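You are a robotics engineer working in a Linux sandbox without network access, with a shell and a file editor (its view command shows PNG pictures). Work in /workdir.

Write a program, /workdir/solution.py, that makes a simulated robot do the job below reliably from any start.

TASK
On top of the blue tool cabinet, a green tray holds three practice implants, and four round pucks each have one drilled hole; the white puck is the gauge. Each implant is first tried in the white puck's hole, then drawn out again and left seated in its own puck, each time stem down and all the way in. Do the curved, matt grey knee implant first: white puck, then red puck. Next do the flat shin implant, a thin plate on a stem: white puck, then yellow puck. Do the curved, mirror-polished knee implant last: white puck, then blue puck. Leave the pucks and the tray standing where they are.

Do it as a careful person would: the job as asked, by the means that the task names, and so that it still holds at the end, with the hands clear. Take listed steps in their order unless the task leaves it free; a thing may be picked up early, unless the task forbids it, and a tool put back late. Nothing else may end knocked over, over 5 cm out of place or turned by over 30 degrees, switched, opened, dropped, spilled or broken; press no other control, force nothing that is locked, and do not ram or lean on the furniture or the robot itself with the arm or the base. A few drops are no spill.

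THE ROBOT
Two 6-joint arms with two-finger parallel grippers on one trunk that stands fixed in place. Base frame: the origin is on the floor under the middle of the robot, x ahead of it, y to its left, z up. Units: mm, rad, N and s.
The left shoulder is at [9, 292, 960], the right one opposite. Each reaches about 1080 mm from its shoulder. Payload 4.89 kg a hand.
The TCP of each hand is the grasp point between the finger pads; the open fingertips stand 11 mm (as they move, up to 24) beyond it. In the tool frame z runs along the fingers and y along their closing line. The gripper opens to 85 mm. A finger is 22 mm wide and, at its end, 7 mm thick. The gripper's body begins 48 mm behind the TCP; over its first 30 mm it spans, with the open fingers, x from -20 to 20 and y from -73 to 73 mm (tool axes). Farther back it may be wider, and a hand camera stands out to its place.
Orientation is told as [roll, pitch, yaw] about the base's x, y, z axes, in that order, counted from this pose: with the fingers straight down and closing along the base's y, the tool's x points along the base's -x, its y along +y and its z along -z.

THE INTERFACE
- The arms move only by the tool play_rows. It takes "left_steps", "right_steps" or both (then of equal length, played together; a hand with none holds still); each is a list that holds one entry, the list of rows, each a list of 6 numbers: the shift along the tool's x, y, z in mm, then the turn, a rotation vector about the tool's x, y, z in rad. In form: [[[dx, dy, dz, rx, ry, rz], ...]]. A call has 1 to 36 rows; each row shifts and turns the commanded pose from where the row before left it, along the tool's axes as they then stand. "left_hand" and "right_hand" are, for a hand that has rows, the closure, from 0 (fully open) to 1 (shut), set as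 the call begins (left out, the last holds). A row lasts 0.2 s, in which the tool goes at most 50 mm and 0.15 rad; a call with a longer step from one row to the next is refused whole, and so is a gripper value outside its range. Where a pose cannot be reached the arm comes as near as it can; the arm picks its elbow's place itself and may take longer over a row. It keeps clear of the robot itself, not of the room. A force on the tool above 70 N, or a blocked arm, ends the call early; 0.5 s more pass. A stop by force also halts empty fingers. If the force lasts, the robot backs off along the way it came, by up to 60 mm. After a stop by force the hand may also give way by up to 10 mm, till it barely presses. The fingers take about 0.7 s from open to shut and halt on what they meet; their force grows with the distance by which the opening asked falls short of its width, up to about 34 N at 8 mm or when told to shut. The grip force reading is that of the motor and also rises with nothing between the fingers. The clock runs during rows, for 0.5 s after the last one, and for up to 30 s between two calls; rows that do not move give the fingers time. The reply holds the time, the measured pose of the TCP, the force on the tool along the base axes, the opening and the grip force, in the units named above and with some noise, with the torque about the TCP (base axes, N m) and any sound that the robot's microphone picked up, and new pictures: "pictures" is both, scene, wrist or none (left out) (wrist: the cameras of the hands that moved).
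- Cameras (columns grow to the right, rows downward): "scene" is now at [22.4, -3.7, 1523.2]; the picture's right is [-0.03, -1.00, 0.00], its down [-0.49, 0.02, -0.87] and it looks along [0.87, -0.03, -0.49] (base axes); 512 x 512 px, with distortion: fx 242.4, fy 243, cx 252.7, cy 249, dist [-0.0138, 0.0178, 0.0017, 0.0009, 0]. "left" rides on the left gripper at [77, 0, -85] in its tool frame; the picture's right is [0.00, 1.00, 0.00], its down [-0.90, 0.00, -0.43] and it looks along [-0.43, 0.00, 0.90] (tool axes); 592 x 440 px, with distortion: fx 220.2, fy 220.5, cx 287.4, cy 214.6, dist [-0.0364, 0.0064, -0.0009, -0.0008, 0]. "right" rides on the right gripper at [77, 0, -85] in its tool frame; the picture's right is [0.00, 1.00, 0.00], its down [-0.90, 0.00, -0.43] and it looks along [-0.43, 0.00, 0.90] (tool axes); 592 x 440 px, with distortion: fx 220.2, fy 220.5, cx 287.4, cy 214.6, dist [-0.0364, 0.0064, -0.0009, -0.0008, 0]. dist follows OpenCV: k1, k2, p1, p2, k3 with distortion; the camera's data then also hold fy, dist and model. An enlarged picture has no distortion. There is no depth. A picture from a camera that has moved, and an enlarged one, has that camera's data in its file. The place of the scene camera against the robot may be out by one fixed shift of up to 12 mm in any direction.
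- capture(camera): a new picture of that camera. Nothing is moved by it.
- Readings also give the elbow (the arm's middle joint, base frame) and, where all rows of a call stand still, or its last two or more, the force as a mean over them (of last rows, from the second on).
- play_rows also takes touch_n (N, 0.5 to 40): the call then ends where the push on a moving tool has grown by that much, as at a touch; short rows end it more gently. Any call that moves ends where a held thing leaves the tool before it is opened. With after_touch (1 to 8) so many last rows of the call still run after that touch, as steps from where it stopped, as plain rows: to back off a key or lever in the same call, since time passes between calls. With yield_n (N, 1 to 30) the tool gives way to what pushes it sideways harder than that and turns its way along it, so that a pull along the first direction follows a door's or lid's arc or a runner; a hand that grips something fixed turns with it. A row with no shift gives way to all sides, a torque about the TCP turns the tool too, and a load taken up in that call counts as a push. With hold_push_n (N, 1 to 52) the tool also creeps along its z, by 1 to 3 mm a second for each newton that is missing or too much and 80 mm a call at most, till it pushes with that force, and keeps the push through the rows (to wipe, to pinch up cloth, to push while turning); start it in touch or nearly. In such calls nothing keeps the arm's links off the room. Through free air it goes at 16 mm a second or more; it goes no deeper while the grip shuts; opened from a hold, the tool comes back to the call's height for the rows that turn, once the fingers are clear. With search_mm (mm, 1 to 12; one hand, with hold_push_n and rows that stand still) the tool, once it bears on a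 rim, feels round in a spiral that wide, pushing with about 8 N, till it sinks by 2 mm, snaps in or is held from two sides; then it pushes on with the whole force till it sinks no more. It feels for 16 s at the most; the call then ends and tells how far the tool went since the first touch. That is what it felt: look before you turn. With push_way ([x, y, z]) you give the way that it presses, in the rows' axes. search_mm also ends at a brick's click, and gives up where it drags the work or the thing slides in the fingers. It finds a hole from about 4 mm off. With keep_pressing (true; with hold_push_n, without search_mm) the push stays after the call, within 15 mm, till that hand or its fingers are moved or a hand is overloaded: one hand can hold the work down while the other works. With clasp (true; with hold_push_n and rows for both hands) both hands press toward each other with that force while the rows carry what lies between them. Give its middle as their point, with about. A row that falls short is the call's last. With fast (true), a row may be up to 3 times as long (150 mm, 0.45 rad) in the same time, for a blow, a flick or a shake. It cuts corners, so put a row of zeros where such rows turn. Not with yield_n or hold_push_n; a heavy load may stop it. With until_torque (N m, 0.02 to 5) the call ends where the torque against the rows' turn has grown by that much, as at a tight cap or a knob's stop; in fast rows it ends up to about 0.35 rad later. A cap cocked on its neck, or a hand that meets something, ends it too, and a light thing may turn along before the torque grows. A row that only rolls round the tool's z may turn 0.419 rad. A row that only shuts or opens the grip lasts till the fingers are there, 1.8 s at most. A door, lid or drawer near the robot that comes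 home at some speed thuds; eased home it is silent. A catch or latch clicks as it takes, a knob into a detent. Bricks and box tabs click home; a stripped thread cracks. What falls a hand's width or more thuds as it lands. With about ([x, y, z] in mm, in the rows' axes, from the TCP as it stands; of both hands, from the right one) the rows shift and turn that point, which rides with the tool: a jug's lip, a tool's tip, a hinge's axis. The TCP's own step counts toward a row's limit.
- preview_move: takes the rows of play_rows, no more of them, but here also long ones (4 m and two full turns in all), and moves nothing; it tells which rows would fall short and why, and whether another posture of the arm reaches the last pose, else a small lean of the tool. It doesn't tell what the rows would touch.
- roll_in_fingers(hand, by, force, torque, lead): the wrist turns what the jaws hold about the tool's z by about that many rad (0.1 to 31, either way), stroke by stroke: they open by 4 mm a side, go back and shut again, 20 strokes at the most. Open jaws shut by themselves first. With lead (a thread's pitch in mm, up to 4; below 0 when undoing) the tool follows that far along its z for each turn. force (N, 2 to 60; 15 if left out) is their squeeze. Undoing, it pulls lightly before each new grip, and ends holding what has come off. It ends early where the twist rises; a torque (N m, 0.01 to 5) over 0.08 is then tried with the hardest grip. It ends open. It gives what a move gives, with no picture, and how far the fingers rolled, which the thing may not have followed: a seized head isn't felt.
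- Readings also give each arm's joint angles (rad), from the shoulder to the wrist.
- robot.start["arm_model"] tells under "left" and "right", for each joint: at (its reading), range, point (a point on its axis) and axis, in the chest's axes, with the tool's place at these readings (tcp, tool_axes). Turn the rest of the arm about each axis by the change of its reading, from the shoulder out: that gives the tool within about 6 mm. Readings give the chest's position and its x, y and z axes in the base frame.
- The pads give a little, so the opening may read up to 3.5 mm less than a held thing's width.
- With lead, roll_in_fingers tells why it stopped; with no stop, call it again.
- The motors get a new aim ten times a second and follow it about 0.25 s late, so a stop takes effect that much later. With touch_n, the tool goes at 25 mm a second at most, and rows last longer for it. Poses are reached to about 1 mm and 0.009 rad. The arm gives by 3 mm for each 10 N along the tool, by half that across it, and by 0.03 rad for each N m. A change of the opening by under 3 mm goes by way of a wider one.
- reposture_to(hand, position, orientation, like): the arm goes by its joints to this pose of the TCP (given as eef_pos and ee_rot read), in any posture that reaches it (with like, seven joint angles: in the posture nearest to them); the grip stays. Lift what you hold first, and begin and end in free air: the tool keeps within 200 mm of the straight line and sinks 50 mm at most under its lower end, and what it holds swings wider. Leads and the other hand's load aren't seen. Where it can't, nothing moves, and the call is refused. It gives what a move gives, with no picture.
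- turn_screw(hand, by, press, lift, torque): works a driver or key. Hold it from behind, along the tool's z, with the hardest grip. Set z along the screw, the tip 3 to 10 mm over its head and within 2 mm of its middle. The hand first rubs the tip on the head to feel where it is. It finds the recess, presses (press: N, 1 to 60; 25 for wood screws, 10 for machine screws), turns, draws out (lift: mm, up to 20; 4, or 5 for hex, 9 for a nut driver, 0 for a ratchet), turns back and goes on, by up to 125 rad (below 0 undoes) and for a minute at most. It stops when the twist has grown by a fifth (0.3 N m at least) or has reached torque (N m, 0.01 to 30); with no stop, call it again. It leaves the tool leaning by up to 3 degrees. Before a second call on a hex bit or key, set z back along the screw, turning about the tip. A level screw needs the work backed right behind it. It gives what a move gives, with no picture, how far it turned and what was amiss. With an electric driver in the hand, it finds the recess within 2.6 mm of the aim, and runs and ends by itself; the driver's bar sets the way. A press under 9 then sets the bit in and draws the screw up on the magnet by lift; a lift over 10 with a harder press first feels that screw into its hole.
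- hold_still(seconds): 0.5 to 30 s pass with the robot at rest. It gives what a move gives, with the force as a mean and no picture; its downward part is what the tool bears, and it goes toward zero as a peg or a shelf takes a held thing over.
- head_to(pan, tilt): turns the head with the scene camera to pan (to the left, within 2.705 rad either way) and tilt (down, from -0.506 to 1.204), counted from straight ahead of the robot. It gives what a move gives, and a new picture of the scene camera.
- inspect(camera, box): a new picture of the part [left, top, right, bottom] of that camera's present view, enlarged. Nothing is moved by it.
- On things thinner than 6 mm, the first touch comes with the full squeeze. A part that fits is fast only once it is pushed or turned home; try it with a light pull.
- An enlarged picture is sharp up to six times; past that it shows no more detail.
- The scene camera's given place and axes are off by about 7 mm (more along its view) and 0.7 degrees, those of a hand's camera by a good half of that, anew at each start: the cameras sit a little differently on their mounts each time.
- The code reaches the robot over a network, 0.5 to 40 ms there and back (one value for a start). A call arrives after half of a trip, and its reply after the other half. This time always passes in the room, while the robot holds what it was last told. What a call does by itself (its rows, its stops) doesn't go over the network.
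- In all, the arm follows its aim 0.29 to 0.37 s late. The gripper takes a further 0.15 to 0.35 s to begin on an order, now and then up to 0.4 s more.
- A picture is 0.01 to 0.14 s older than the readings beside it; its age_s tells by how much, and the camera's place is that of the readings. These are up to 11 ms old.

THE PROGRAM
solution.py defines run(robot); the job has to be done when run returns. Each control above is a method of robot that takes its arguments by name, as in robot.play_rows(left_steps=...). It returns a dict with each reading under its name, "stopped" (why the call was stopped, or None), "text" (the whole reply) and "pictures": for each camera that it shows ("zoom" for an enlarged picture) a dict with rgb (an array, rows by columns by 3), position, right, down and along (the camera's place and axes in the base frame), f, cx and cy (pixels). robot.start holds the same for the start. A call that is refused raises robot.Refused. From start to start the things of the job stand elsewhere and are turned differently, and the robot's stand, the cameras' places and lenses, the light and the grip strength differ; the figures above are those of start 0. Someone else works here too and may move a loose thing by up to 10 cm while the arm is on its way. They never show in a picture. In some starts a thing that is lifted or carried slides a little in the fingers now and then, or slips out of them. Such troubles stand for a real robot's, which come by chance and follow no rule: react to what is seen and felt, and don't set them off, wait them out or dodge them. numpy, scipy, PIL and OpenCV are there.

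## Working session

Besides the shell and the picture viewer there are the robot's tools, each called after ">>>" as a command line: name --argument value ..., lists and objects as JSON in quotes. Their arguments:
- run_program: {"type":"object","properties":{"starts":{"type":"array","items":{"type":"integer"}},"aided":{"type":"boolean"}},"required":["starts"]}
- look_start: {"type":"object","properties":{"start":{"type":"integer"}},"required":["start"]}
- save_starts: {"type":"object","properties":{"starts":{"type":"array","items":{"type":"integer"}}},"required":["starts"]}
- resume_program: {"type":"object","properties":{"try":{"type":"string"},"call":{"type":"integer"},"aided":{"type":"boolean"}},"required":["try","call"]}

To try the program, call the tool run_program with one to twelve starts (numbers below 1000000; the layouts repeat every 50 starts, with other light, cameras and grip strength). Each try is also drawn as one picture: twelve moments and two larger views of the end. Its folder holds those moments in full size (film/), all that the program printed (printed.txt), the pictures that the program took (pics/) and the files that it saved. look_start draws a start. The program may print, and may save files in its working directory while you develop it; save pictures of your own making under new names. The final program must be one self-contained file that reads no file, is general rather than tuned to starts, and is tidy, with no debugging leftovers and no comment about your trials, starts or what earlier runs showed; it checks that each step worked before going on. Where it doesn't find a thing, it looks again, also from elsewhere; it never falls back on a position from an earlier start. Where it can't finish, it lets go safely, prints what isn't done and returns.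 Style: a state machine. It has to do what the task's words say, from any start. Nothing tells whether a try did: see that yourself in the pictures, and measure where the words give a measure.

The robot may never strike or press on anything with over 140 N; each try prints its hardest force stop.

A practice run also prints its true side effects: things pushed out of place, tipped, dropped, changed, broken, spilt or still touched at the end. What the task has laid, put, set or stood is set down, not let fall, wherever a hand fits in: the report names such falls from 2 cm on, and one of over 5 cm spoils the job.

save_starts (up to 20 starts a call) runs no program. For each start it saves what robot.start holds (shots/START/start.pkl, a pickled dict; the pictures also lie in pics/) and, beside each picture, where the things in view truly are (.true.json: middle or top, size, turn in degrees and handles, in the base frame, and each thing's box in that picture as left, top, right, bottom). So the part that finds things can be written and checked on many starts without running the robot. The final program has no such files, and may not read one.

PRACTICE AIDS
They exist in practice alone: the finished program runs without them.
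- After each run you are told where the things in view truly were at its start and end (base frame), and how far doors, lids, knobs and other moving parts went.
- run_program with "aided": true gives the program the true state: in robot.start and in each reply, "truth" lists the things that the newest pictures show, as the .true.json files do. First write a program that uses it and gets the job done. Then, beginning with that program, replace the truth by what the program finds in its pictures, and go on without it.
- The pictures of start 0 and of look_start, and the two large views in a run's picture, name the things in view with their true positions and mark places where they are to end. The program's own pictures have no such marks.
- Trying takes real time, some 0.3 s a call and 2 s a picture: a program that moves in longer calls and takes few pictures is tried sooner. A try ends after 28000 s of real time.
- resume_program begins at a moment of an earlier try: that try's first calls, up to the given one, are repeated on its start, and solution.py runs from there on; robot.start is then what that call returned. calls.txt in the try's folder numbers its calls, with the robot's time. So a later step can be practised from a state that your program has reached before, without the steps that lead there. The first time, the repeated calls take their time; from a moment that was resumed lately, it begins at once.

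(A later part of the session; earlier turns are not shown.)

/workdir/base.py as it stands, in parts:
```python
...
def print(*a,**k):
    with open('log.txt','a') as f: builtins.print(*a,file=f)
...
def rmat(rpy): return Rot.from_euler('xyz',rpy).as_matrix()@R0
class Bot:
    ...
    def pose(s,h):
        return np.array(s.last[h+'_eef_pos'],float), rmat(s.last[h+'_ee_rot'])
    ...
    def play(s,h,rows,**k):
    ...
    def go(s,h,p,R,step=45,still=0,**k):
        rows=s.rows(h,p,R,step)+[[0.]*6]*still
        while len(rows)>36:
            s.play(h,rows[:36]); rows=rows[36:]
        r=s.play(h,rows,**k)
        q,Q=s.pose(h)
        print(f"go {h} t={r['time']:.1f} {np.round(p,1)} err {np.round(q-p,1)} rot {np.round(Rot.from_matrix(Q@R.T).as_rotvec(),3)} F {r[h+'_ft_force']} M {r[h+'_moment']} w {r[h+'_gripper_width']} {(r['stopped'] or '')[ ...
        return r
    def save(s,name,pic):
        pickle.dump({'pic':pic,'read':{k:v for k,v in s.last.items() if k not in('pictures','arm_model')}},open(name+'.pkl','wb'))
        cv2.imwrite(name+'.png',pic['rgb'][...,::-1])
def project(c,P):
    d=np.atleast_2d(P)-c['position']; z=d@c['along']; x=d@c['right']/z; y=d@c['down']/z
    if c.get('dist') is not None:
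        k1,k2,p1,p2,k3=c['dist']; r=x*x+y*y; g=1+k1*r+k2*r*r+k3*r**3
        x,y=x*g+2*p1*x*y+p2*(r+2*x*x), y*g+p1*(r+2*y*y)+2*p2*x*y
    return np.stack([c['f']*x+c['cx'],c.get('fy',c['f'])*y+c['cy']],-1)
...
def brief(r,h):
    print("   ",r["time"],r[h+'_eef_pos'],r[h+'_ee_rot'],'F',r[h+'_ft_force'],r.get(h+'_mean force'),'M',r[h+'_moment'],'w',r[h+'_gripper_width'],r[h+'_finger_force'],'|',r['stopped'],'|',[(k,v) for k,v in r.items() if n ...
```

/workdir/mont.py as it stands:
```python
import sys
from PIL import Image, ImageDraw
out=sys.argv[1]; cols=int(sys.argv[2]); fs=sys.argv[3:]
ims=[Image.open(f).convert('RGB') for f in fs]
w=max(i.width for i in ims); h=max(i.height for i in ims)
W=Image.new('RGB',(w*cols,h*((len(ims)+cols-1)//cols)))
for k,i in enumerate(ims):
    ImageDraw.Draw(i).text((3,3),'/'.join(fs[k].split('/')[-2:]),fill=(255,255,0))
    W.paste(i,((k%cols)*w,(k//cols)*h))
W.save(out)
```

View /workdir/pics/a.png

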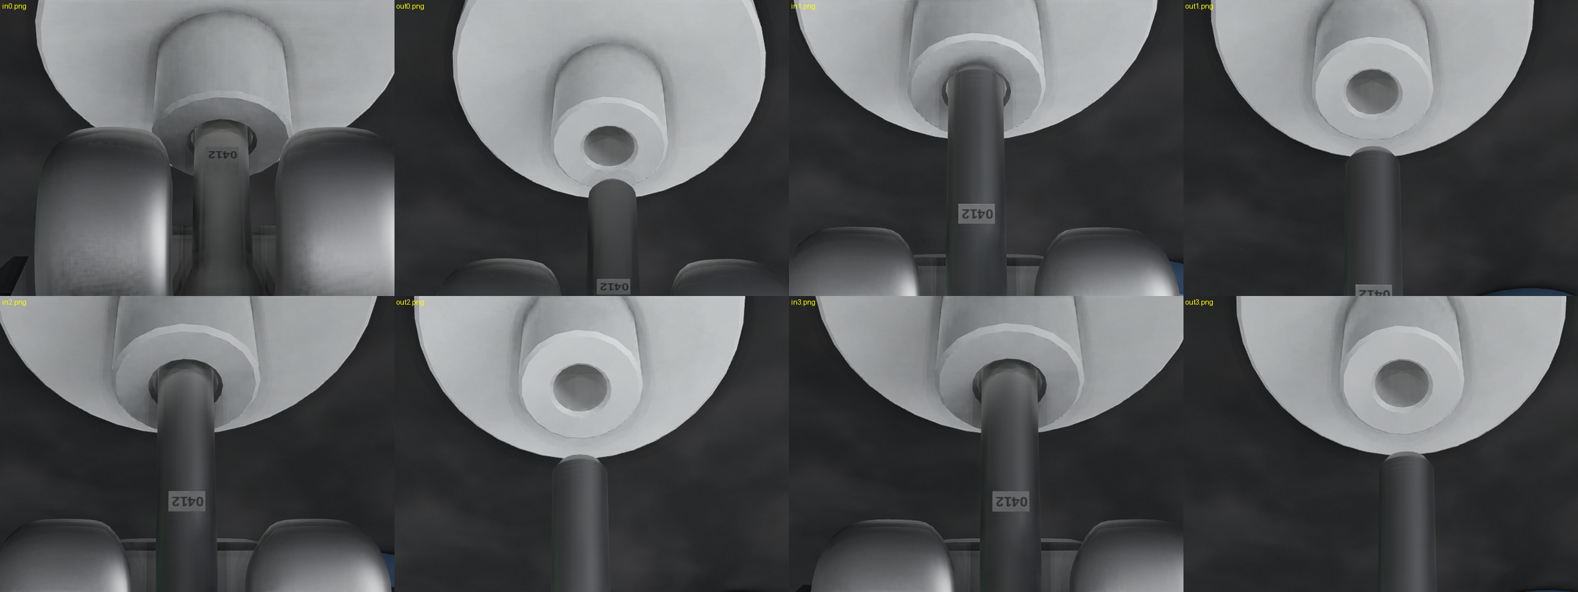

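```bash
cd /workdir
cat >> base.py <<'E'
CAM=np.array([77.,0,-85])
def view(b,h,T,dist,elev,yaw,name,mm=60,roll=0):
    R=rmat([roll,-(elev-0.444),yaw]); al=R@np.array([-0.4296,0,0.903])
    p=np.array(T,float)-dist*al-R@CAM
    q=b.cmd[h][0]; z=max(q[2],p[2],1130)
    if np.linalg.norm(q[:2]-p[:2])>20 or True:
        rows=b.rows(h,[q[0],q[1],z],b.cmd[h][1]); b.play(h,rows)
        b.go(h,[p[0],p[1],z],R)
    b.go(h,p,R,still=1)
    snap(b,h,T,mm,name)
def snap(b,h,T,mm,name):
    q,Q=b.pose(h); c0=b.r.start['pictures'][h]
    c=dict(c0,position=q+Q@CAM,right=Q@np.array([0,1.,0]),down=Q@np.array([-0.903,0,-0.4296]),along=Q@np.array([-0.4296,0,0.903]))
    u,v=project(c,np.array(T,float))[0]; half=max(37,220*mm/((np.array(T)-c['position'])@c['along']))
    r=b.r.inspect(camera=h,box=[int(max(0,u-half*4/3)),int(max(0,v-half)),int(min(591,u+half*4/3)),int(min(439,v+half))])
    b.save(name,r['pictures']['zoom'])
E
cat > e5.py <<'E'
def run(robot):
    b=Bot(robot)
    matt=np.array([639,-185,1015.]); white=np.array([589,188,985.]); shin=np.array([725,-100,1000.])
    for i,(d,e,y) in enumerate([(200,0.9,0),(200,0.9,-1.2),(200,0.0,0),(220,0.45,1.2),(220,0.3,-2.2),(260,1.2,-0.6)]):
        view(b,'left',white,d,e,y,f'Lw{i}')
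    b.go('left',[500,250,1250],rmat([0,0,0]))
    b.go('left',[400,430,1250],rmat([0,0,0]))
    for i,(d,e,y) in enumerate([(200,0.9,0),(200,0.9,1.2),(200,0.0,0.5),(220,0.45,-0.6),(220,0.3,2.0),(260,1.2,0.6)]):
        view(b,'right',white,d,e,y,f'Rw{i}')
    for i,(d,e,y) in enumerate([(170,0,0),(170,0.5,0),(170,1.0,0),(180,1.45,0),(180,1.45,0.8),(180,1.45,1.57),(170,1.0,1.57),(170,0.8,0.8),(170,0.7,2.4),(170,0.6,-0.8)]):
        view(b,'right',matt,d,e,y,f'K{i}',42)
    for i,(d,e,y) in enumerate([(170,0,0),(180,1.0,0),(180,1.35,0),(180,1.35,1.57),(180,0.7,2.3)]):
        view(b,'right',shin,d,e,y,f'S{i}',38)
    view(b,'right',[681,-100,980],300,0,0,'T0',125)
    view(b,'right',[681,-100,980],300,0.8,0.5,'T1',125)
    R=rmat([0,-0.45,0])
    b.go('right',[725,-100,1150],R); b.go('right',[725,-100,1022],R)
    snap(b,'right',shin,50,'Sopen')
    r=b.play('right',[[0.]*6],grip=1.0); brief(r,'right')
    snap(b,'right',shin,50,'Sshut')
    b.go('right',[725,-100,1120],R,step=20,still=3); brief(b.last,'right')
    snap(b,'right',shin+[0,0,95],50,'Slift')
    b.go('right',[600,0,1200],R,still=3)
    b.go('left',[600,110,1250],rmat([0,-1.13,-1.57]))
    b.go('left',[600,80,1190],rmat([0,-1.13,-1.57]))
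    for i,(l,y) in enumerate([(0.45,0),(0.45,0.8),(0.45,1.57)]):
        b.go('right',[600,-30,1200],rmat([0,-l,y]),still=1)
        snap(b,'left',[600,-30,1175],42,f'Sside{i}')
E
cat base.py e5.py > solution.py
```

```text
(no output)
```

>>> run_program --starts '[0]'

```text
start 0: the program ran to its end; ended at 154 s after 134 calls; force stops 0; side effects: none; picture: runs/008_start0/film.png
truly, at the start (base frame, mm): matt knee implant middle [639.0, -185.0, 1007.0], turned 90.0 degrees; white puck socket top [589.0, 188.0, 980.0], turned -174.0 degrees; red puck socket top [881.0, -120.0, 980.0], turned 90.0 degrees; flat shin implant middle [725.0, -100.0, 994.0], turned 90.0 degrees; yellow puck socket top [871.0, 80.0, 980.0], turned 90.0 degrees; polished knee implant middle [639.0, -15.0, 1007.0], turned 90.0 degrees; blue puck socket top [764.0, 267.0, 980.0], turned -153.0 degrees; socket tray middle [681.0, -100.0, 977.0], turned 90.0 degrees; carrier puck middle [589.0, 188.0, 983.0], turned -174.0 degrees
truly, at the end (base frame, mm): matt knee implant middle [639.0, -185.0, 1007.0], turned 90.0 degrees; white puck socket top [589.0, 188.0, 980.0], turned -174.0 degrees; red puck socket top [881.0, -120.0, 980.0], turned 90.0 degrees; flat shin implant middle [725.0, -100.0, 994.0], turned 90.0 degrees; yellow puck socket top [871.0, 80.0, 980.0], turned 90.0 degrees; polished knee implant middle [639.0, -15.0, 1007.0], turned 90.0 degrees; blue puck socket top [764.0, 267.0, 980.0], turned -153.0 degrees; carrier puck middle [764.0, 267.0, 983.0], turned -153.0 degrees; carrier puck middle [589.0, 188.0, 983.0], turned -174.0 degrees; socket tray middle [681.0, -100.0, 977.0], turned 90.0 degrees; big spanner middle [480.0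, -540.0, 885.0], turned -178.0 degrees; socket switch middle [936.0, -335.0, 1217.0], turned to -7.0 degrees (shut -7.0, open 7.0); second socket switch middle [936.0, -365.0, 1217.0], turned to 7.0 degrees (shut -7.0, open 7.0)
truly, parts that move: top tool cabinet drawer slides from 0 (shut) to 375 (open) mm: 0 at the start, 0 to 0 on the way, 0 at the end; second tool cabinet drawer slides from 0 (shut) to 375 (open) mm: 0 at the start, 0 to 0 on the way, 0 at the end; third tool cabinet drawer slides from 0 (shut) to 375 (open) mm: 0 at the start, 0 to 0 on the way, 0 at the end; socket switch turns from -7 (shut) to 7 (open) degrees: -7 at the start, -7 to -7 on the way, -7 at the end; second socket switch turns from -7 (shut) to 7 (open) degrees: 7 at the start, 7 to 7 on the way, 7 at the end
```

```bash
cd /workdir/runs/008_start0; grep -v "^go" log.txt | cut -c1-250; tail -8 log.txt | cut -c1-200; python3 ../../mont.py ../../pics/a.png 4 K0.png K1.png K2.png K3.png K4.png K5.png K6.png K8.png S0.png S2.png S3.png Sshut.png Slift.png Sside0.png Sside2.png T0.png;  python3 -c "
from PIL import Image
i=Image.open('../../pics/a.png'); i.resize((i.width*3//4,i.height*3//4),Image.LANCZOS).save('../../pics/a.png')"
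```

```text
    139.8 [643.3, -290.2, 992.8] [0.117, -0.504, 0.546] F [14.2, -33.0, 9.7] [8.62, -19.6, 5.93] M [-0.75, -0.41, -0.55] w 14.1 33.9 | None | []
    141.1 [638.9, -281.5, 1013.0] [0.15, -0.503, 0.552] F [0.7, 0.0, 0.4] None M [0.03, -0.01, 0.02] w 0.0 26.0 | stopped in row 4 (right hand): the held thing left the tool; the commanded pose is now the measured one | []
go right t=141.1 [ 725 -100 1120] err [ -86.1 -181.5 -107. ] rot [ 0.145 -0.015  0.62 ] F [0.7, 0.0, 0.4] M [0.03, -0.01, 0.02] w 0.0 stopped in row 4 (right hand):
    141.1 [638.9, -281.5, 1013.0] [0.15, -0.503, 0.552] F [0.7, 0.0, 0.4] None M [0.03, -0.01, 0.02] w 0.0 26.0 | stopped in row 4 (right hand): the held thing left the tool; the commanded pose is now
go right t=143.7 [ 600    0 1200] err [-115.3 -300.8    5.4] rot [ 0.145 -0.017  0.62 ] F [0.2, 1.0, -0.5] M [-0.01, 0.0, 0.03] w 0.0 
go left t=147.0 [ 600  110 1250] err [ -60.6  379.9 -164.9] rot [-0.321  0.17   2.992] F [0.2, 0.6, 0.2] M [0.0, 0.02, 0.02] w 85.3 
go left t=148.1 [ 600   80 1190] err [ -44.7  431.9 -165.6] rot [-0.321  0.17   2.992] F [0.2, -1.1, -1.0] M [0.02, 0.0, 0.01] w 85.3 
go right t=149.2 [ 600  -30 1200] err [ -99.  -293.2    1.2] rot [ 0.145 -0.017  0.62 ] F [0.1, -0.4, 1.1] M [-0.01, 0.01, 0.03] w 0.0 
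go right t=151.4 [ 600  -30 1200] err [ -98.2 -292.2    0.5] rot [ 0.146 -0.016  0.619] F [0.4, -0.8, 0.0] M [0.0, -0.02, 0.0] w 0.0 
go right t=153.6 [ 600  -30 1200] err [ -98.5 -292.7   -0.7] rot [ 0.146 -0.016  0.621] F [-0.7, -0.3, 0.8] M [0.0, 0.0, 0.01] w 0.0 
```

View /workdir/pics/a.png

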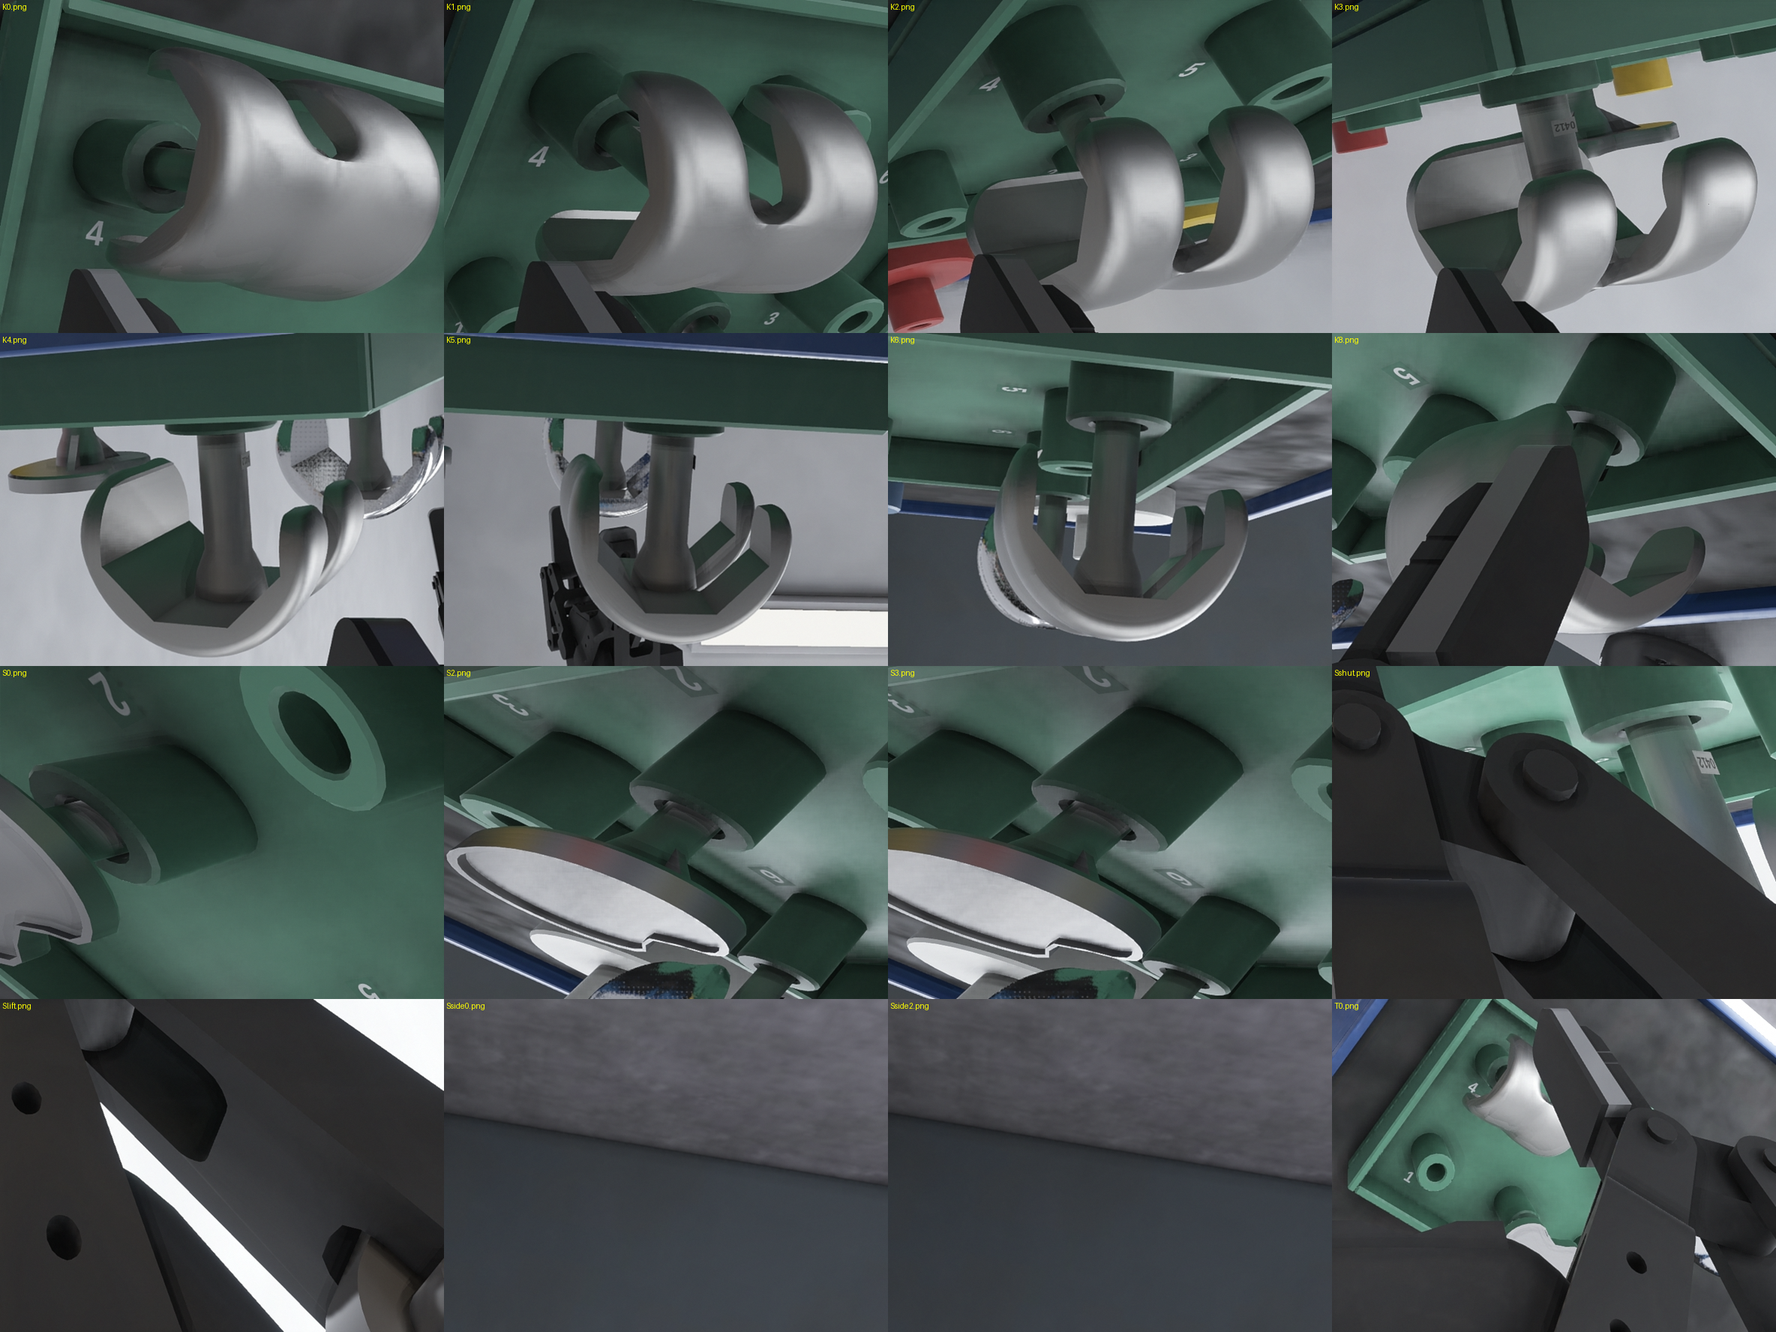

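```bash
cd /workdir/runs/008_start0; grep "^go" log.txt | cut -c1-190 | sed 's/F \[.*w / w /' | head -34
```

```text
go left t=3.4 [ 538.9  188.  1280.8] err [0. 0. 0.] rot [-0.002 -0.    -0.001]  w 85.3 
go left t=5.3 [ 538.9  188.  1066.9] err [-2.   0.3 -0.4] rot [-0.002 -0.003 -0.001]  w 85.3 
go left t=9.1 [ 570.8  234.7 1130. ] err [ 1.2 -0.1 -0.1] rot [-0.002 -0.001 -0.001]  w 85.3 
go left t=10.4 [ 570.8  234.7 1066.9] err [ 0.5 -0.   1.1] rot [-0.002 -0.001 -0.001]  w 85.3 
go left t=14.5 [ 622.  188. 1130.] err [-0.3 -0.2  0.6] rot [-0.001 -0.001 -0.003]  w 85.3 
go left t=15.8 [ 622.   188.  1075.2] err [0.9 0.4 0.1] rot [-0.002  0.003 -0.003]  w 85.3 
go left t=19.8 [ 582.4  171.  1130. ] err [1.1 0.1 0.4] rot [-0.001 -0.005 -0.004]  w 85.3 
go left t=20.9 [ 582.4  171.  1098.6] err [ 1.  -0.3 -0.1] rot [-0.001 -0.005 -0.006]  w 85.3 
go left t=25.2 [ 589.6  188.8 1130. ] err [-1.8 -7.8  0.2] rot [ 0.042  0.078 -1.232]  w 85.3 
go left t=26.3 [ 589.6  188.8 1100. ] err [-3.6 -4.8  1.1] rot [ 0.042  0.079 -1.234]  w 85.3 
go left t=28.2 [ 483.4  260.3 1130. ] err [104.5 -76.    1.3] rot [ 1.092 -0.446 -2.624]  w 85.3 
go left t=29.5 [ 483.4  260.3 1070.2] err [147.9 -87.2  20.3] rot [ 1.092 -0.446 -2.624]  w 85.3 
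go left t=30.5 [ 500  250 1250] err [ 124.7  -73.  -154.2] rot [-0.174 -0.023  2.857]  w 85.3 
go left t=31.4 [ 400  430 1250] err [ 227.6 -261.5 -154.1] rot [-0.174 -0.023  2.849]  w 85.3 
go right t=34.5 [ 538.9  188.  1230.7] err [ -30.8 -105.4   -1.3] rot [-0.004  0.128 -0.002]  w 85.2 
go right t=36.2 [ 538.9  188.  1066.9] err [ -49.9 -107.2    0.9] rot [-0.002  0.128 -0.001]  w 85.2 
go right t=39.9 [ 570.8  141.3 1130. ] err [ -42.8 -107.7   -2.8] rot [-0.002  0.132  0.002]  w 85.2 
go right t=41.2 [ 570.8  141.3 1066.9] err [ -50.2 -104.8   -1.1] rot [-0.002  0.133  0.001]  w 85.2 
go right t=44.6 [ 618.   203.8 1130. ] err [ -55.2 -124.3   -7. ] rot [ 0.206 -0.049  0.17 ]  w 85.2 
go right t=45.5 [ 618.   203.8 1075.2] err [ -55.1 -124.1   46.3] rot [ 0.209 -0.05   0.171]  w 85.2 
go right t=49.2 [ 574.   198.3 1130. ] err [ -55.4 -142.5   40.5] rot [ 0.209 -0.041  0.173]  w 85.2 
go right t=50.3 [ 574.   198.3 1098.6] err [ -54.5 -136.2   41. ] rot [ 0.209 -0.041  0.173]  w 85.2 
go right t=55.8 [ 589.4  187.1 1130. ] err [ -53.9 -139.8   39.2] rot [ 0.203 -0.043  0.17 ]  w 85.2 
go right t=57.0 [ 589.4  187.1 1100. ] err [ -52.9 -132.3   40.7] rot [ 0.202 -0.043  0.169]  w 85.2 
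go right t=61.1 [ 483.4  115.7 1130. ] err [ -39.7 -154.3   17.2] rot [ 0.21  -0.042  0.176]  w 85.2 
go right t=62.4 [ 483.4  115.7 1070.2] err [ -38.9 -141.8   19.4] rot [ 0.209 -0.043  0.176]  w 85.2 
go right t=66.3 [ 672. -185. 1130.] err [  10.  -112.5  -29. ] rot [ 0.208 -0.045  0.174]  w 85.2 
go right t=67.6 [ 672.  -185.  1075.2] err [  10.6 -101.8  -28.9] rot [ 0.206 -0.044  0.175]  w 85.2 
go right t=70.3 [ 639.1 -185.  1130. ] err [  11.1 -118.1  -31.9] rot [ 0.205 -0.043  0.176]  w 85.2 
go right t=71.7 [ 639.1 -185.  1083.6] err [  11.5 -107.7  -29.5] rot [ 0.205 -0.043  0.176]  w 85.2 
go right t=74.4 [ 606.2 -185.  1130. ] err [  10.6 -123.8  -34.2] rot [ 0.205 -0.042  0.173]  w 85.2 
go right t=75.7 [ 606.2 -185.  1075.3] err [  12.7 -111.3  -33.2] rot [ 0.205 -0.042  0.173]  w 85.2 
go right t=78.4 [ 573.3 -185.  1130. ] err [  11.3 -128.8  -36.1] rot [ 0.207 -0.045  0.174]  w 85.2 
go right t=79.8 [ 573.3 -185.  1056.2] err [  13.8 -113.4  -34.7] rot [ 0.207 -0.044  0.173]  w 85.2 
```

```bash
mkdir -p /workdir/src; cd /workdir; cat > src/a_geom.py <<'E'
import itertools

import cv2
import numpy as np
from scipy import ndimage
from scipy.spatial.transform import Rotation

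# ---------------------------------------------------------------- geometry

UP = np.array([0.0, 0.0, 1.0])
TOOL_DOWN = np.diag([-1.0, 1.0, -1.0])


def unit(v):
    v = np.asarray(v, float)
    return v / np.maximum(np.linalg.norm(v, axis=-1, keepdims=True), 1e-12)


def turn(vector):
    return cv2.Rodrigues(np.asarray(vector, float))[0]


def turn_vector(matrix):
    return Rotation.from_matrix(matrix).as_rotvec()


class Pose:
    """A rigid placement: axes R (as columns) and origin p."""

    def __init__(self, p=(0, 0, 0), R=None):
        self.p = np.array(p, float)
        self.R = np.eye(3) if R is None else np.array(R, float)

    def __matmul__(self, other):
        return Pose(self.p + self.R @ other.p, self.R @ other.R)

    def __call__(self, points):
        return np.asarray(points, float) @ self.R.T + self.p

    def inverse(self):
        return Pose(-self.R.T @ self.p, self.R.T)

    def shifted(self, shift):
        return Pose(self.p + shift, self.R)

    def raised(self, height):
        return self.shifted(UP * height)

    def at_height(self, z):
        return self.raised(z - self.p[2])

    def nudged(self, step, about):
        """Shifted by step[:3] and turned by step[3:] about the given point."""
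        R = turn(step[3:])
        return Pose(about + R @ (self.p - about) + step[:3], R @ self.R)

    def gap(self, other):
        cosine = (np.trace(self.R.T @ other.R) - 1) / 2
        return np.linalg.norm(self.p - other.p), np.arccos(np.clip(cosine, -1, 1))

    def toward(self, other, share):
        swing = turn_vector(self.R.T @ other.R)
        return Pose(self.p + share * (other.p - self.p), self.R @ turn(share * swing))


def upright(p, yaw=0.0):
    return Pose(p, turn(UP * yaw))


def leaning(lean, yaw):
    """Tool axes with the fingers tipped forward by lean, forward being the heading yaw."""
    return turn(UP * yaw) @ turn([0, -lean, 0]) @ TOOL_DOWN


def heading(vector):
    return np.arctan2(vector[1], vector[0])
E
cat > src/b_arm.py <<'E'


# ---------------------------------------------------------------- the arms

CAMERA_TILT = 0.444
CAMERA_MOUNT = Pose([77, 0, -85], turn([0, -CAMERA_TILT, 0]) @ turn(UP * np.pi / 2))
FULL_OPENING = 85.0
STILL = [0.0] * 6


class Kinematics:
    """The arm's chain as robot.start tells it, in the base frame."""

    def __init__(self, model, chest):
        self.used = [i for i, axis in enumerate(model["axis"]) if np.any(axis)]
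        self.at = np.array(model["at"])[self.used]
        self.low, self.high = np.array(model["range"])[self.used].T
        self.points = chest(model["point"])[self.used]
        self.axes = unit(np.array(model["axis"])[self.used] @ chest.R.T)
        self.tool = chest @ Pose(model["tcp"], Rotation.from_matrix(np.array(model["tool_axes"]).T).as_matrix())

    def forward(self, q):
        R, p = np.eye(3), np.zeros(3)
        points, axes = np.empty((6, 3)), np.empty((6, 3))
        for i in range(6):
            points[i], axes[i] = R @ self.points[i] + p, R @ self.axes[i]
            R = R @ turn(self.axes[i] * (q[i] - self.at[i]))
            p = points[i] - R @ self.points[i]
        return Pose(p, R) @ self.tool, points, axes

    def solve(self, pose, q):
        """Joint angles near q that give the pose well inside the joints' ranges, or None."""
        for _ in range(25):
            tool, points, axes = self.forward(q)
            miss = np.r_[(pose.p - tool.p) / 300, cv2.Rodrigues(pose.R @ tool.R.T)[0].ravel()]
            if np.abs(miss).max() < 1e-3:
                inside = np.all(q > self.low + 0.12) and np.all(q < self.high - 0.12)
                return q if inside and q[2] > 0.3 and abs(np.sin(q[4])) > 0.25 else None
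            J = np.vstack([np.cross(axes, tool.p - points).T / 300, axes.T])
            step = np.linalg.solve(J.T @ J + 1e-4 * np.eye(6), J.T @ miss)
            q = q + step * min(1.0, 0.5 / np.abs(step).max())
        return None

    def follow(self, q, start, poses):
        """The joint angles all along straight moves through the poses, or None."""
        course = []
        for pose in poses:
            far, angle = start.gap(pose)
            count = int(max(far / 70, angle / 0.35)) + 1
            for k in range(1, count + 1):
                q = self.solve(start.toward(pose, k / count), q)
                if q is None:
                    return None
                course.append(q)
            start = pose
        return course
E
cat > t_kin.py <<'E'
exec(open('src/a_geom.py').read()+open('src/b_arm.py').read())
import pickle,time
d=pickle.load(open('shots/0/start.pkl','rb'))
chest=Pose(d['chest position'],np.array(d['chest axes']).T)
print(CAMERA_MOUNT.R.T.round(3))
K=Kinematics(d['arm_model']['right'],chest); q=K.at; t0=K.forward(q)[0]
for lean in (0,0.3,0.45,0.6,0.75):
    for z in (1030,1090,1130):
        best=None
        for r in range(700,1100,10):
            c=K.follow(q,t0,[Pose([60+r*np.cos(.45),-420+r*np.sin(.45),z],leaning(lean,0.33))])
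            if c is None: break
            best=(r,K.forward(c[-1])[1][[2,3,4,5]].round().tolist())
        print(lean,z,best)
t=time.time(); c=K.follow(q,t0,[Pose([588.7,187.5,1075.7],leaning(.452,0))]); print(c[-1].round(3),time.time()-t)
E
python3 t_kin.py
```

```text
[[ 0.     1.     0.   ]
 [-0.903  0.    -0.43 ]
 [-0.43   0.     0.903]]
0 1030 (850, [[398.0, -311.0, 1193.0], [766.0, -201.0, 1272.0], [730.0, -79.0, 1272.0], [825.0, -50.0, 1172.0]])
0 1090 (820, [[376.0, -320.0, 1226.0], [738.0, -213.0, 1332.0], [702.0, -92.0, 1332.0], [798.0, -63.0, 1232.0]])
0 1130 (800, [[365.0, -325.0, 1240.0], [720.0, -222.0, 1372.0], [684.0, -100.0, 1372.0], [780.0, -72.0, 1272.0]])
0.3 1030 (930, [[406.0, -304.0, 1178.0], [776.0, -188.0, 1232.0], [739.0, -67.0, 1232.0], [858.0, -29.0, 1166.0]])
0.3 1090 (910, [[394.0, -309.0, 1198.0], [758.0, -197.0, 1292.0], [720.0, -76.0, 1292.0], [840.0, -38.0, 1226.0]])
0.3 1130 (890, [[380.0, -315.0, 1219.0], [739.0, -205.0, 1332.0], [702.0, -84.0, 1332.0], [822.0, -46.0, 1266.0]])
0.45 1030 (970, [[416.0, -299.0, 1158.0], [787.0, -181.0, 1204.0], [748.0, -60.0, 1204.0], [875.0, -18.0, 1158.0]])
0.45 1090 (950, [[402.0, -305.0, 1184.0], [768.0, -189.0, 1264.0], [730.0, -68.0, 1264.0], [857.0, -27.0, 1218.0]])
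0.45 1130 (930, [[387.0, -311.0, 1209.0], [750.0, -198.0, 1304.0], [712.0, -76.0, 1304.0], [839.0, -35.0, 1258.0]])
0.6 1030 (1000, [[420.0, -296.0, 1150.0], [792.0, -176.0, 1173.0], [753.0, -55.0, 1173.0], [885.0, -11.0, 1147.0]])
0.6 1090 (980, [[403.0, -303.0, 1181.0], [773.0, -184.0, 1233.0], [735.0, -63.0, 1233.0], [867.0, -20.0, 1207.0]])
0.6 1130 (970, [[399.0, -305.0, 1188.0], [764.0, -188.0, 1273.0], [725.0, -67.0, 1273.0], [858.0, -24.0, 1247.0]])
0.75 1030 (1030, [[429.0, -291.0, 1126.0], [802.0, -169.0, 1139.0], [762.0, -48.0, 1139.0], [896.0, -3.0, 1134.0]])
0.75 1090 (1010, [[412.0, -298.0, 1165.0], [783.0, -178.0, 1199.0], [744.0, -57.0, 1199.0], [878.0, -12.0, 1194.0]])
0.75 1130 (1000, [[406.0, -301.0, 1177.0], [774.0, -182.0, 1239.0], [735.0, -61.0, 1239.0], [869.0, -16.0, 1234.0]])
[0.781 0.613 1.078 2.023 1.883 0.728] 0.013236761093139648
```

```bash
cd /workdir; cat >> src/b_arm.py <<'E'


class Arm:
    """One arm with its gripper and camera; it keeps track of the commanded pose."""

    def __init__(self, robot, side):
        start = robot.start
        self.robot, self.side = robot, side
        chest = Pose(start["chest position"], np.array(start["chest axes"]).T)
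        self.chain = Kinematics(start["arm_model"][side], chest)
        self.lens = start["pictures"][side]
        self.mount_error = Pose()
        self.read(start)
        self.aim = self.pose

    def read(self, reply):
        side = self.side
        axes = Rotation.from_euler("xyz", reply[side + "_ee_rot"]).as_matrix() @ TOOL_DOWN
        self.pose = Pose(reply[side + "_eef_pos"], axes)
        self.joints = np.array(reply[side + "_joint angles"])[self.chain.used]
        self.opening = reply[side + "_gripper_width"]
        self.force = np.array(reply.get(side + "_mean force", reply[side + "_ft_force"]))

    def play(self, rows, closure=None, **options):
        if closure is not None:
            options[self.side + "_hand"] = float(closure)
        reply = self.robot.play_rows(**{self.side + "_steps": [rows]}, **options)
        self.read(reply)
        return reply["stopped"]

    def move(self, poses, step=45.0, rest=0, **options):
        """Straight moves through the poses; returns why they were stopped, or None."""
        poses = [poses] if isinstance(poses, Pose) else poses
        stops, last = [], self.aim
        for pose in poses:
            far, angle = last.gap(pose)
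            count = max(1, int(np.ceil(max(far / step, angle / min(0.14, step / 280)))))
            stops += [last.toward(pose, k / count) for k in range(1, count + 1)]
            last = pose
        stops += [last] * rest
        for first in range(0, len(stops), 36):
            course = [self.aim] + stops[first:first + 36]
            steps = [a.inverse() @ b for a, b in zip(course, course[1:])]
            stopped = self.play([np.r_[s.p, turn_vector(s.R)].round(5).tolist() for s in steps], **options)
            self.aim = course[-1]
            if stopped and "row's line" in stopped:
                way = unit(course[-1].p - course[0].p)
                self.aim = self.aim.shifted(way * ((self.pose.p - self.aim.p) @ way))
            far, angle = self.aim.gap(self.pose)
            if far > 8 or angle > 0.04 or (stopped and "row's line" not in stopped):
                self.aim = self.pose
                return stopped or "the arm fell short"
            if stopped:
                return stopped
        return None

    def grip(self, opening):
        self.play([STILL], closure=np.clip(1 - opening / FULL_OPENING, 0, 1))

    def camera(self, tool=None):
        return (tool or self.pose) @ CAMERA_MOUNT @ self.mount_error

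    def picture(self):
        return View(self.robot.capture(camera=self.side)["pictures"][self.side], self.mount_error)

    def close_up(self, points, margin=8.0):
        """An enlarged picture that takes in the points with a margin (mm) round them."""
        whole = View(self.lens, pose=self.camera())
        pixels, size = whole.project(points), np.array(whole.size)
        margin = margin * whole.f[0] / max(whole.depth(points).min(), 60)
        low, high = pixels.min(0) - margin, pixels.max(0) + margin
        span = size * np.clip(((high - low) / size).max(), 1 / 6, 0.99)
        corner = np.clip((low + high - span) / 2, 0, size - 1 - span)
        box = [int(v) for v in np.r_[corner, corner + span]]
        return View(self.robot.inspect(camera=self.side, box=box)["pictures"]["zoom"], self.mount_error)
E
cat > src/c_view.py <<'E'


# ---------------------------------------------------------------- pictures

class View:
    """A picture with its camera; the camera's axes are right, down and along."""

    def __init__(self, picture, mount_error=None, pose=None):
        axes = np.array([picture["right"], picture["down"], picture["along"]]).T
        self.told = Pose(picture["position"], Rotation.from_matrix(axes).as_matrix())
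        self.pose = pose or self.told @ (mount_error or Pose())
        self.f = np.array([picture["f"], picture.get("fy", picture["f"])])
        self.centre = np.array([picture["cx"], picture["cy"]])
        self.dist = np.array(picture.get("dist", np.zeros(5)), float)
        self.rgb = picture["rgb"]
        self.size = self.rgb.shape[1::-1]

    def depth(self, points):
        return (np.asarray(points) - self.pose.p) @ self.pose.R[:, 2]

    def project(self, points):
        local = (np.asarray(points, float) - self.pose.p) @ self.pose.R
        flat = local[..., :2] / np.maximum(local[..., 2:], 1.0)
        if self.dist.any():
            k1, k2, p1, p2, k3 = self.dist
            x, y = flat[..., 0], flat[..., 1]
            r = np.minimum(x * x + y * y, 4.0)
            gain = 1 + r * (k1 + r * (k2 + r * k3))
            flat = np.stack([x * gain + 2 * p1 * x * y + p2 * (r + 2 * x * x),
                             y * gain + 2 * p2 * x * y + p1 * (r + 2 * y * y)], -1)
        return flat * self.f + self.centre

    def rays(self, pixels):
        flat = (np.asarray(pixels, float).reshape(-1, 2) - self.centre) / self.f
        if self.dist.any():
            flat = cv2.undistortPoints(flat[:, None], np.eye(3), self.dist)[:, 0]
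        return np.c_[flat, np.ones(len(flat))] @ self.pose.R.T

    def on_level(self, pixels, z):
        rays = self.rays(pixels)
        return self.pose.p + rays * ((z - self.pose.p[2]) / rays[:, 2:])

    def shows(self, points, border=2):
        pixels = self.project(points)
        inside = np.all((pixels >= border) & (pixels <= np.array(self.size) - 1 - border), -1)
        return inside & (self.depth(points) > 20)
E
cat > dev.py <<'E'

import pickle, builtins
def log(*a):
    with open('log.txt','a') as f: builtins.print(*a,file=f)
def keep(name,view,**k):
    pickle.dump(dict(pic=dict(position=view.told.p,right=view.told.R[:,0],down=view.told.R[:,1],along=view.told.R[:,2],f=view.f[0],fy=view.f[1],cx=view.centre[0],cy=view.centre[1],dist=view.dist,rgb=view.rgb),**k),open(name+'.pkl','wb'))
    cv2.imwrite(name+'.png',view.rgb[...,::-1])
def st(a,tag=''):
    log(tag,a.side,'p',a.pose.p.round(1),'err',(a.pose.p-a.aim.p).round(1),turn_vector(a.pose.R@a.aim.R.T).round(3),'F',a.force,'w',a.opening)
E
cat > e6.py <<'E'
def travel(a,pose,zmin=1130):
    z=max(a.aim.p[2],pose.p[2],zmin)
    path=[a.aim.at_height(z),pose.at_height(z),pose]
    if a.chain.follow(a.joints,a.pose,path) is None: log('skip',pose.p); return False
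    r=a.move(path,rest=1); st(a,str(r)); return r is None
def view(a,T,dist,elev,yaw,name,mm=60):
    R=leaning(elev-0.444,yaw); T=np.array(T,float)
    p=T-dist*(R@CAMERA_MOUNT.R[:,2])-R@CAMERA_MOUNT.p
    if travel(a,Pose(p,R)): keep(name,a.close_up(T[None],mm))
def run(robot):
    L,Rr=Arm(robot,'left'),Arm(robot,'right')
    matt=np.array([639,-185,1015.]); white=np.array([589,188,985.]); shin=np.array([725,-100,1000.])
    for i,(d,e,y) in enumerate([(200,0.9,0),(200,0.9,-1.2),(200,0.0,0),(220,0.45,1.2),(220,0.3,-1.8),(260,1.2,-0.6)]):
        view(L,white,d,e,y,f'Lw{i}')
    travel(L,Pose([400,430,1250],leaning(0,0)))
    for i,(d,e,y) in enumerate([(200,0.9,0),(200,0.9,1.2),(200,0.0,0.5),(220,0.45,-0.6),(220,0.3,2.0),(260,1.2,0.6)]):
        view(Rr,white,d,e,y,f'Rw{i}')
    for i,(d,e,y) in enumerate([(170,0,0),(170,0.5,0),(170,1.0,0),(180,1.45,0),(180,1.45,0.8),(180,1.45,1.57),(170,1.0,1.57),(170,0.8,0.8),(170,0.7,2.4),(170,0.8,3.0),(170,0.3,1.57),(170,0.6,-0.8)]):
        view(Rr,matt,d,e,y,f'K{i}',42)
    for i,(d,e,y) in enumerate([(170,0,0),(180,1.0,0),(180,1.35,0),(180,1.35,1.57),(180,0.7,2.3)]):
        view(Rr,shin,d,e,y,f'S{i}',38)
    view(Rr,[681,-100,980],300,0.6,0.5,'T1',125)
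    view(Rr,[681,-100,980],300,0,0,'T0',125)
    travel(Rr,Pose([725,-100,1022],leaning(.45,1.57)))
    keep('Sopen',Rr.close_up(shin[None],50))
    Rr.grip(0); st(Rr,'grip')
    keep('Sshut',Rr.close_up(shin[None],50),tool=(Rr.pose.p,Rr.pose.R))
    Rr.move(Rr.aim.raised(100),step=20,rest=3); st(Rr,'lift')
    keep('Slift',Rr.close_up(shin[None]+[0,0,95],45),tool=(Rr.pose.p,Rr.pose.R))
    travel(Rr,Pose([600,-30,1200],leaning(.45,0)))
    travel(L,Pose([600,100,1220],leaning(1.13,-1.57)))
    for i,y in enumerate([0,0.8,1.57,-0.6]):
        travel(Rr,Pose([600,-30,1200],leaning(.45,y)))
        keep(f'Sside{i}',L.close_up(np.array([[600,-30,1175.]]),42),tool=(Rr.pose.p,Rr.pose.R))
        if i in (0,2): keep(f'Hand{i}',L.close_up(np.array([[570,-30,1270.]]),140),tool=(Rr.pose.p,Rr.pose.R))
E
cat src/a_geom.py src/b_arm.py src/c_view.py dev.py e6.py > solution.py
```

```text
(no output)
```

>>> run_program --starts '[0]'

```text
start 0: the program ran to its end; ended at 128 s after 73 calls; force stops 0; side effects: none; picture: runs/009_start0/film.png
truly, at the start (base frame, mm): matt knee implant middle [639.0, -185.0, 1007.0], turned 90.0 degrees; white puck socket top [589.0, 188.0, 980.0], turned -174.0 degrees; red puck socket top [881.0, -120.0, 980.0], turned 90.0 degrees; flat shin implant middle [725.0, -100.0, 994.0], turned 90.0 degrees; yellow puck socket top [871.0, 80.0, 980.0], turned 90.0 degrees; polished knee implant middle [639.0, -15.0, 1007.0], turned 90.0 degrees; blue puck socket top [764.0, 267.0, 980.0], turned -153.0 degrees; socket tray middle [681.0, -100.0, 977.0], turned 90.0 degrees; carrier puck middle [589.0, 188.0, 983.0], turned -174.0 degrees
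truly, at the end (base frame, mm): matt knee implant middle [639.0, -185.0, 1007.0], turned 90.0 degrees; white puck socket top [589.0, 188.0, 980.0], turned -174.0 degrees; red puck socket top [881.0, -120.0, 980.0], turned 90.0 degrees; flat shin implant middle [728.0, -75.0, 995.0], turned -171.0 degrees; yellow puck socket top [871.0, 80.0, 980.0], turned 90.0 degrees; polished knee implant middle [639.0, -15.0, 1007.0], turned 90.0 degrees; blue puck socket top [764.0, 267.0, 980.0], turned -153.0 degrees; socket tray middle [681.0, -100.0, 977.0], turned 90.0 degrees; carrier puck middle [589.0, 188.0, 983.0], turned -174.0 degrees; carrier puck middle [764.0, 267.0, 983.0], turned -153.0 degrees; top tool cabinet drawer middle [610.0, 50.0, 863.0], slid to 0.0 (shut 0.0, open 375.0); carrier puck middle [871.0, 80.0, 983.0], turned 90.0 degrees; carrier puck middle [881.0, -120.0, 983.0], turned 90.0 degrees
truly, parts that move: top tool cabinet drawer slides from 0 (shut) to 375 (open) mm: 0 at the start, 0 to 0 on the way, 0 at the end; second tool cabinet drawer slides from 0 (shut) to 375 (open) mm: 0 at the start, 0 to 0 on the way, 0 at the end; third tool cabinet drawer slides from 0 (shut) to 375 (open) mm: 0 at the start, 0 to 0 on the way, 0 at the end
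```

```bash
cd /workdir/runs/009_start0; grep -v "^None" log.txt | cut -c1-200; tail -7 log.txt | cut -c1-200; python3 ../../mont.py ../../pics/a.png 4 K0.png K3.png K5.png K8.png S0.png S2.png Sopen.png Sshut.png Slift.png Sside0.png Hand0.png Hand2.png;  python3 -c "
from PIL import Image
i=Image.open('../../pics/a.png'); i.resize((i.width*3//4,i.height*3//4),Image.LANCZOS).save('../../pics/a.png')"
```

```text
skip [ 617.97948932  203.83156717 1075.16580369]
skip [ 589.41995262  187.08238678 1100.00406623]
skip [ 758.0219521  -100.         1060.16580369]
skip [ 714.0219521  -100.         1170.16580369]
grip right p [ 724.6 -100.6 1023.9] err [-0.4 -0.6  1.9] [ 0.002 -0.004 -0.001] F [ 0.04 -0.07 -0.02] w 42.6
lift right p [ 723.   -99.6 1123.2] err [0. 0. 0.] [0. 0. 0.] F [-0.08 -0.03  0.39] w 0.0
lift right p [ 723.   -99.6 1123.2] err [0. 0. 0.] [0. 0. 0.] F [-0.08 -0.03  0.39] w 0.0
None right p [ 599.3  -29.3 1198.8] err [-0.7  0.7 -1.2] [ 0.    -0.001  0.002] F [-0.05 -0.25  0.13] w 0.0
None left p [ 599.    99.3 1220.5] err [-1.  -0.7  0.5] [-0.006  0.    -0.006] F [0.  0.4 0.1] w 85.3
None right p [ 599.2  -29.1 1198.7] err [-0.8  0.9 -1.3] [ 0.    -0.001  0.003] F [-0.03 -0.12  0.01] w 0.0
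None right p [ 599.3  -29.7 1199.6] err [-0.7  0.3 -0.4] [-0.001 -0.004 -0.002] F [-0.19  0.14  0.1 ] w 0.0
None right p [ 600.2  -30.  1200.3] err [0.2 0.  0.3] [-0.005 -0.005  0.001] F [-0.02  0.33 -0.06] w 0.0
None right p [ 599.3  -30.2 1199.4] err [-0.7 -0.2 -0.6] [ 0.001 -0.001  0.003] F [-0.07 -0.22  0.07] w 0.0Traceback (most recent call last):
  File "/workdir/runs/009_start0/../../mont.py", line 4, in <module>
    ims=[Image.open(f).convert('RGB') for f in fs]
         ~~~~~~~~~~^^^
    fp = builtins.open(filename, "rb")
FileNotFoundError: [Errno 2] No such file or directory: 'S0.png'
```

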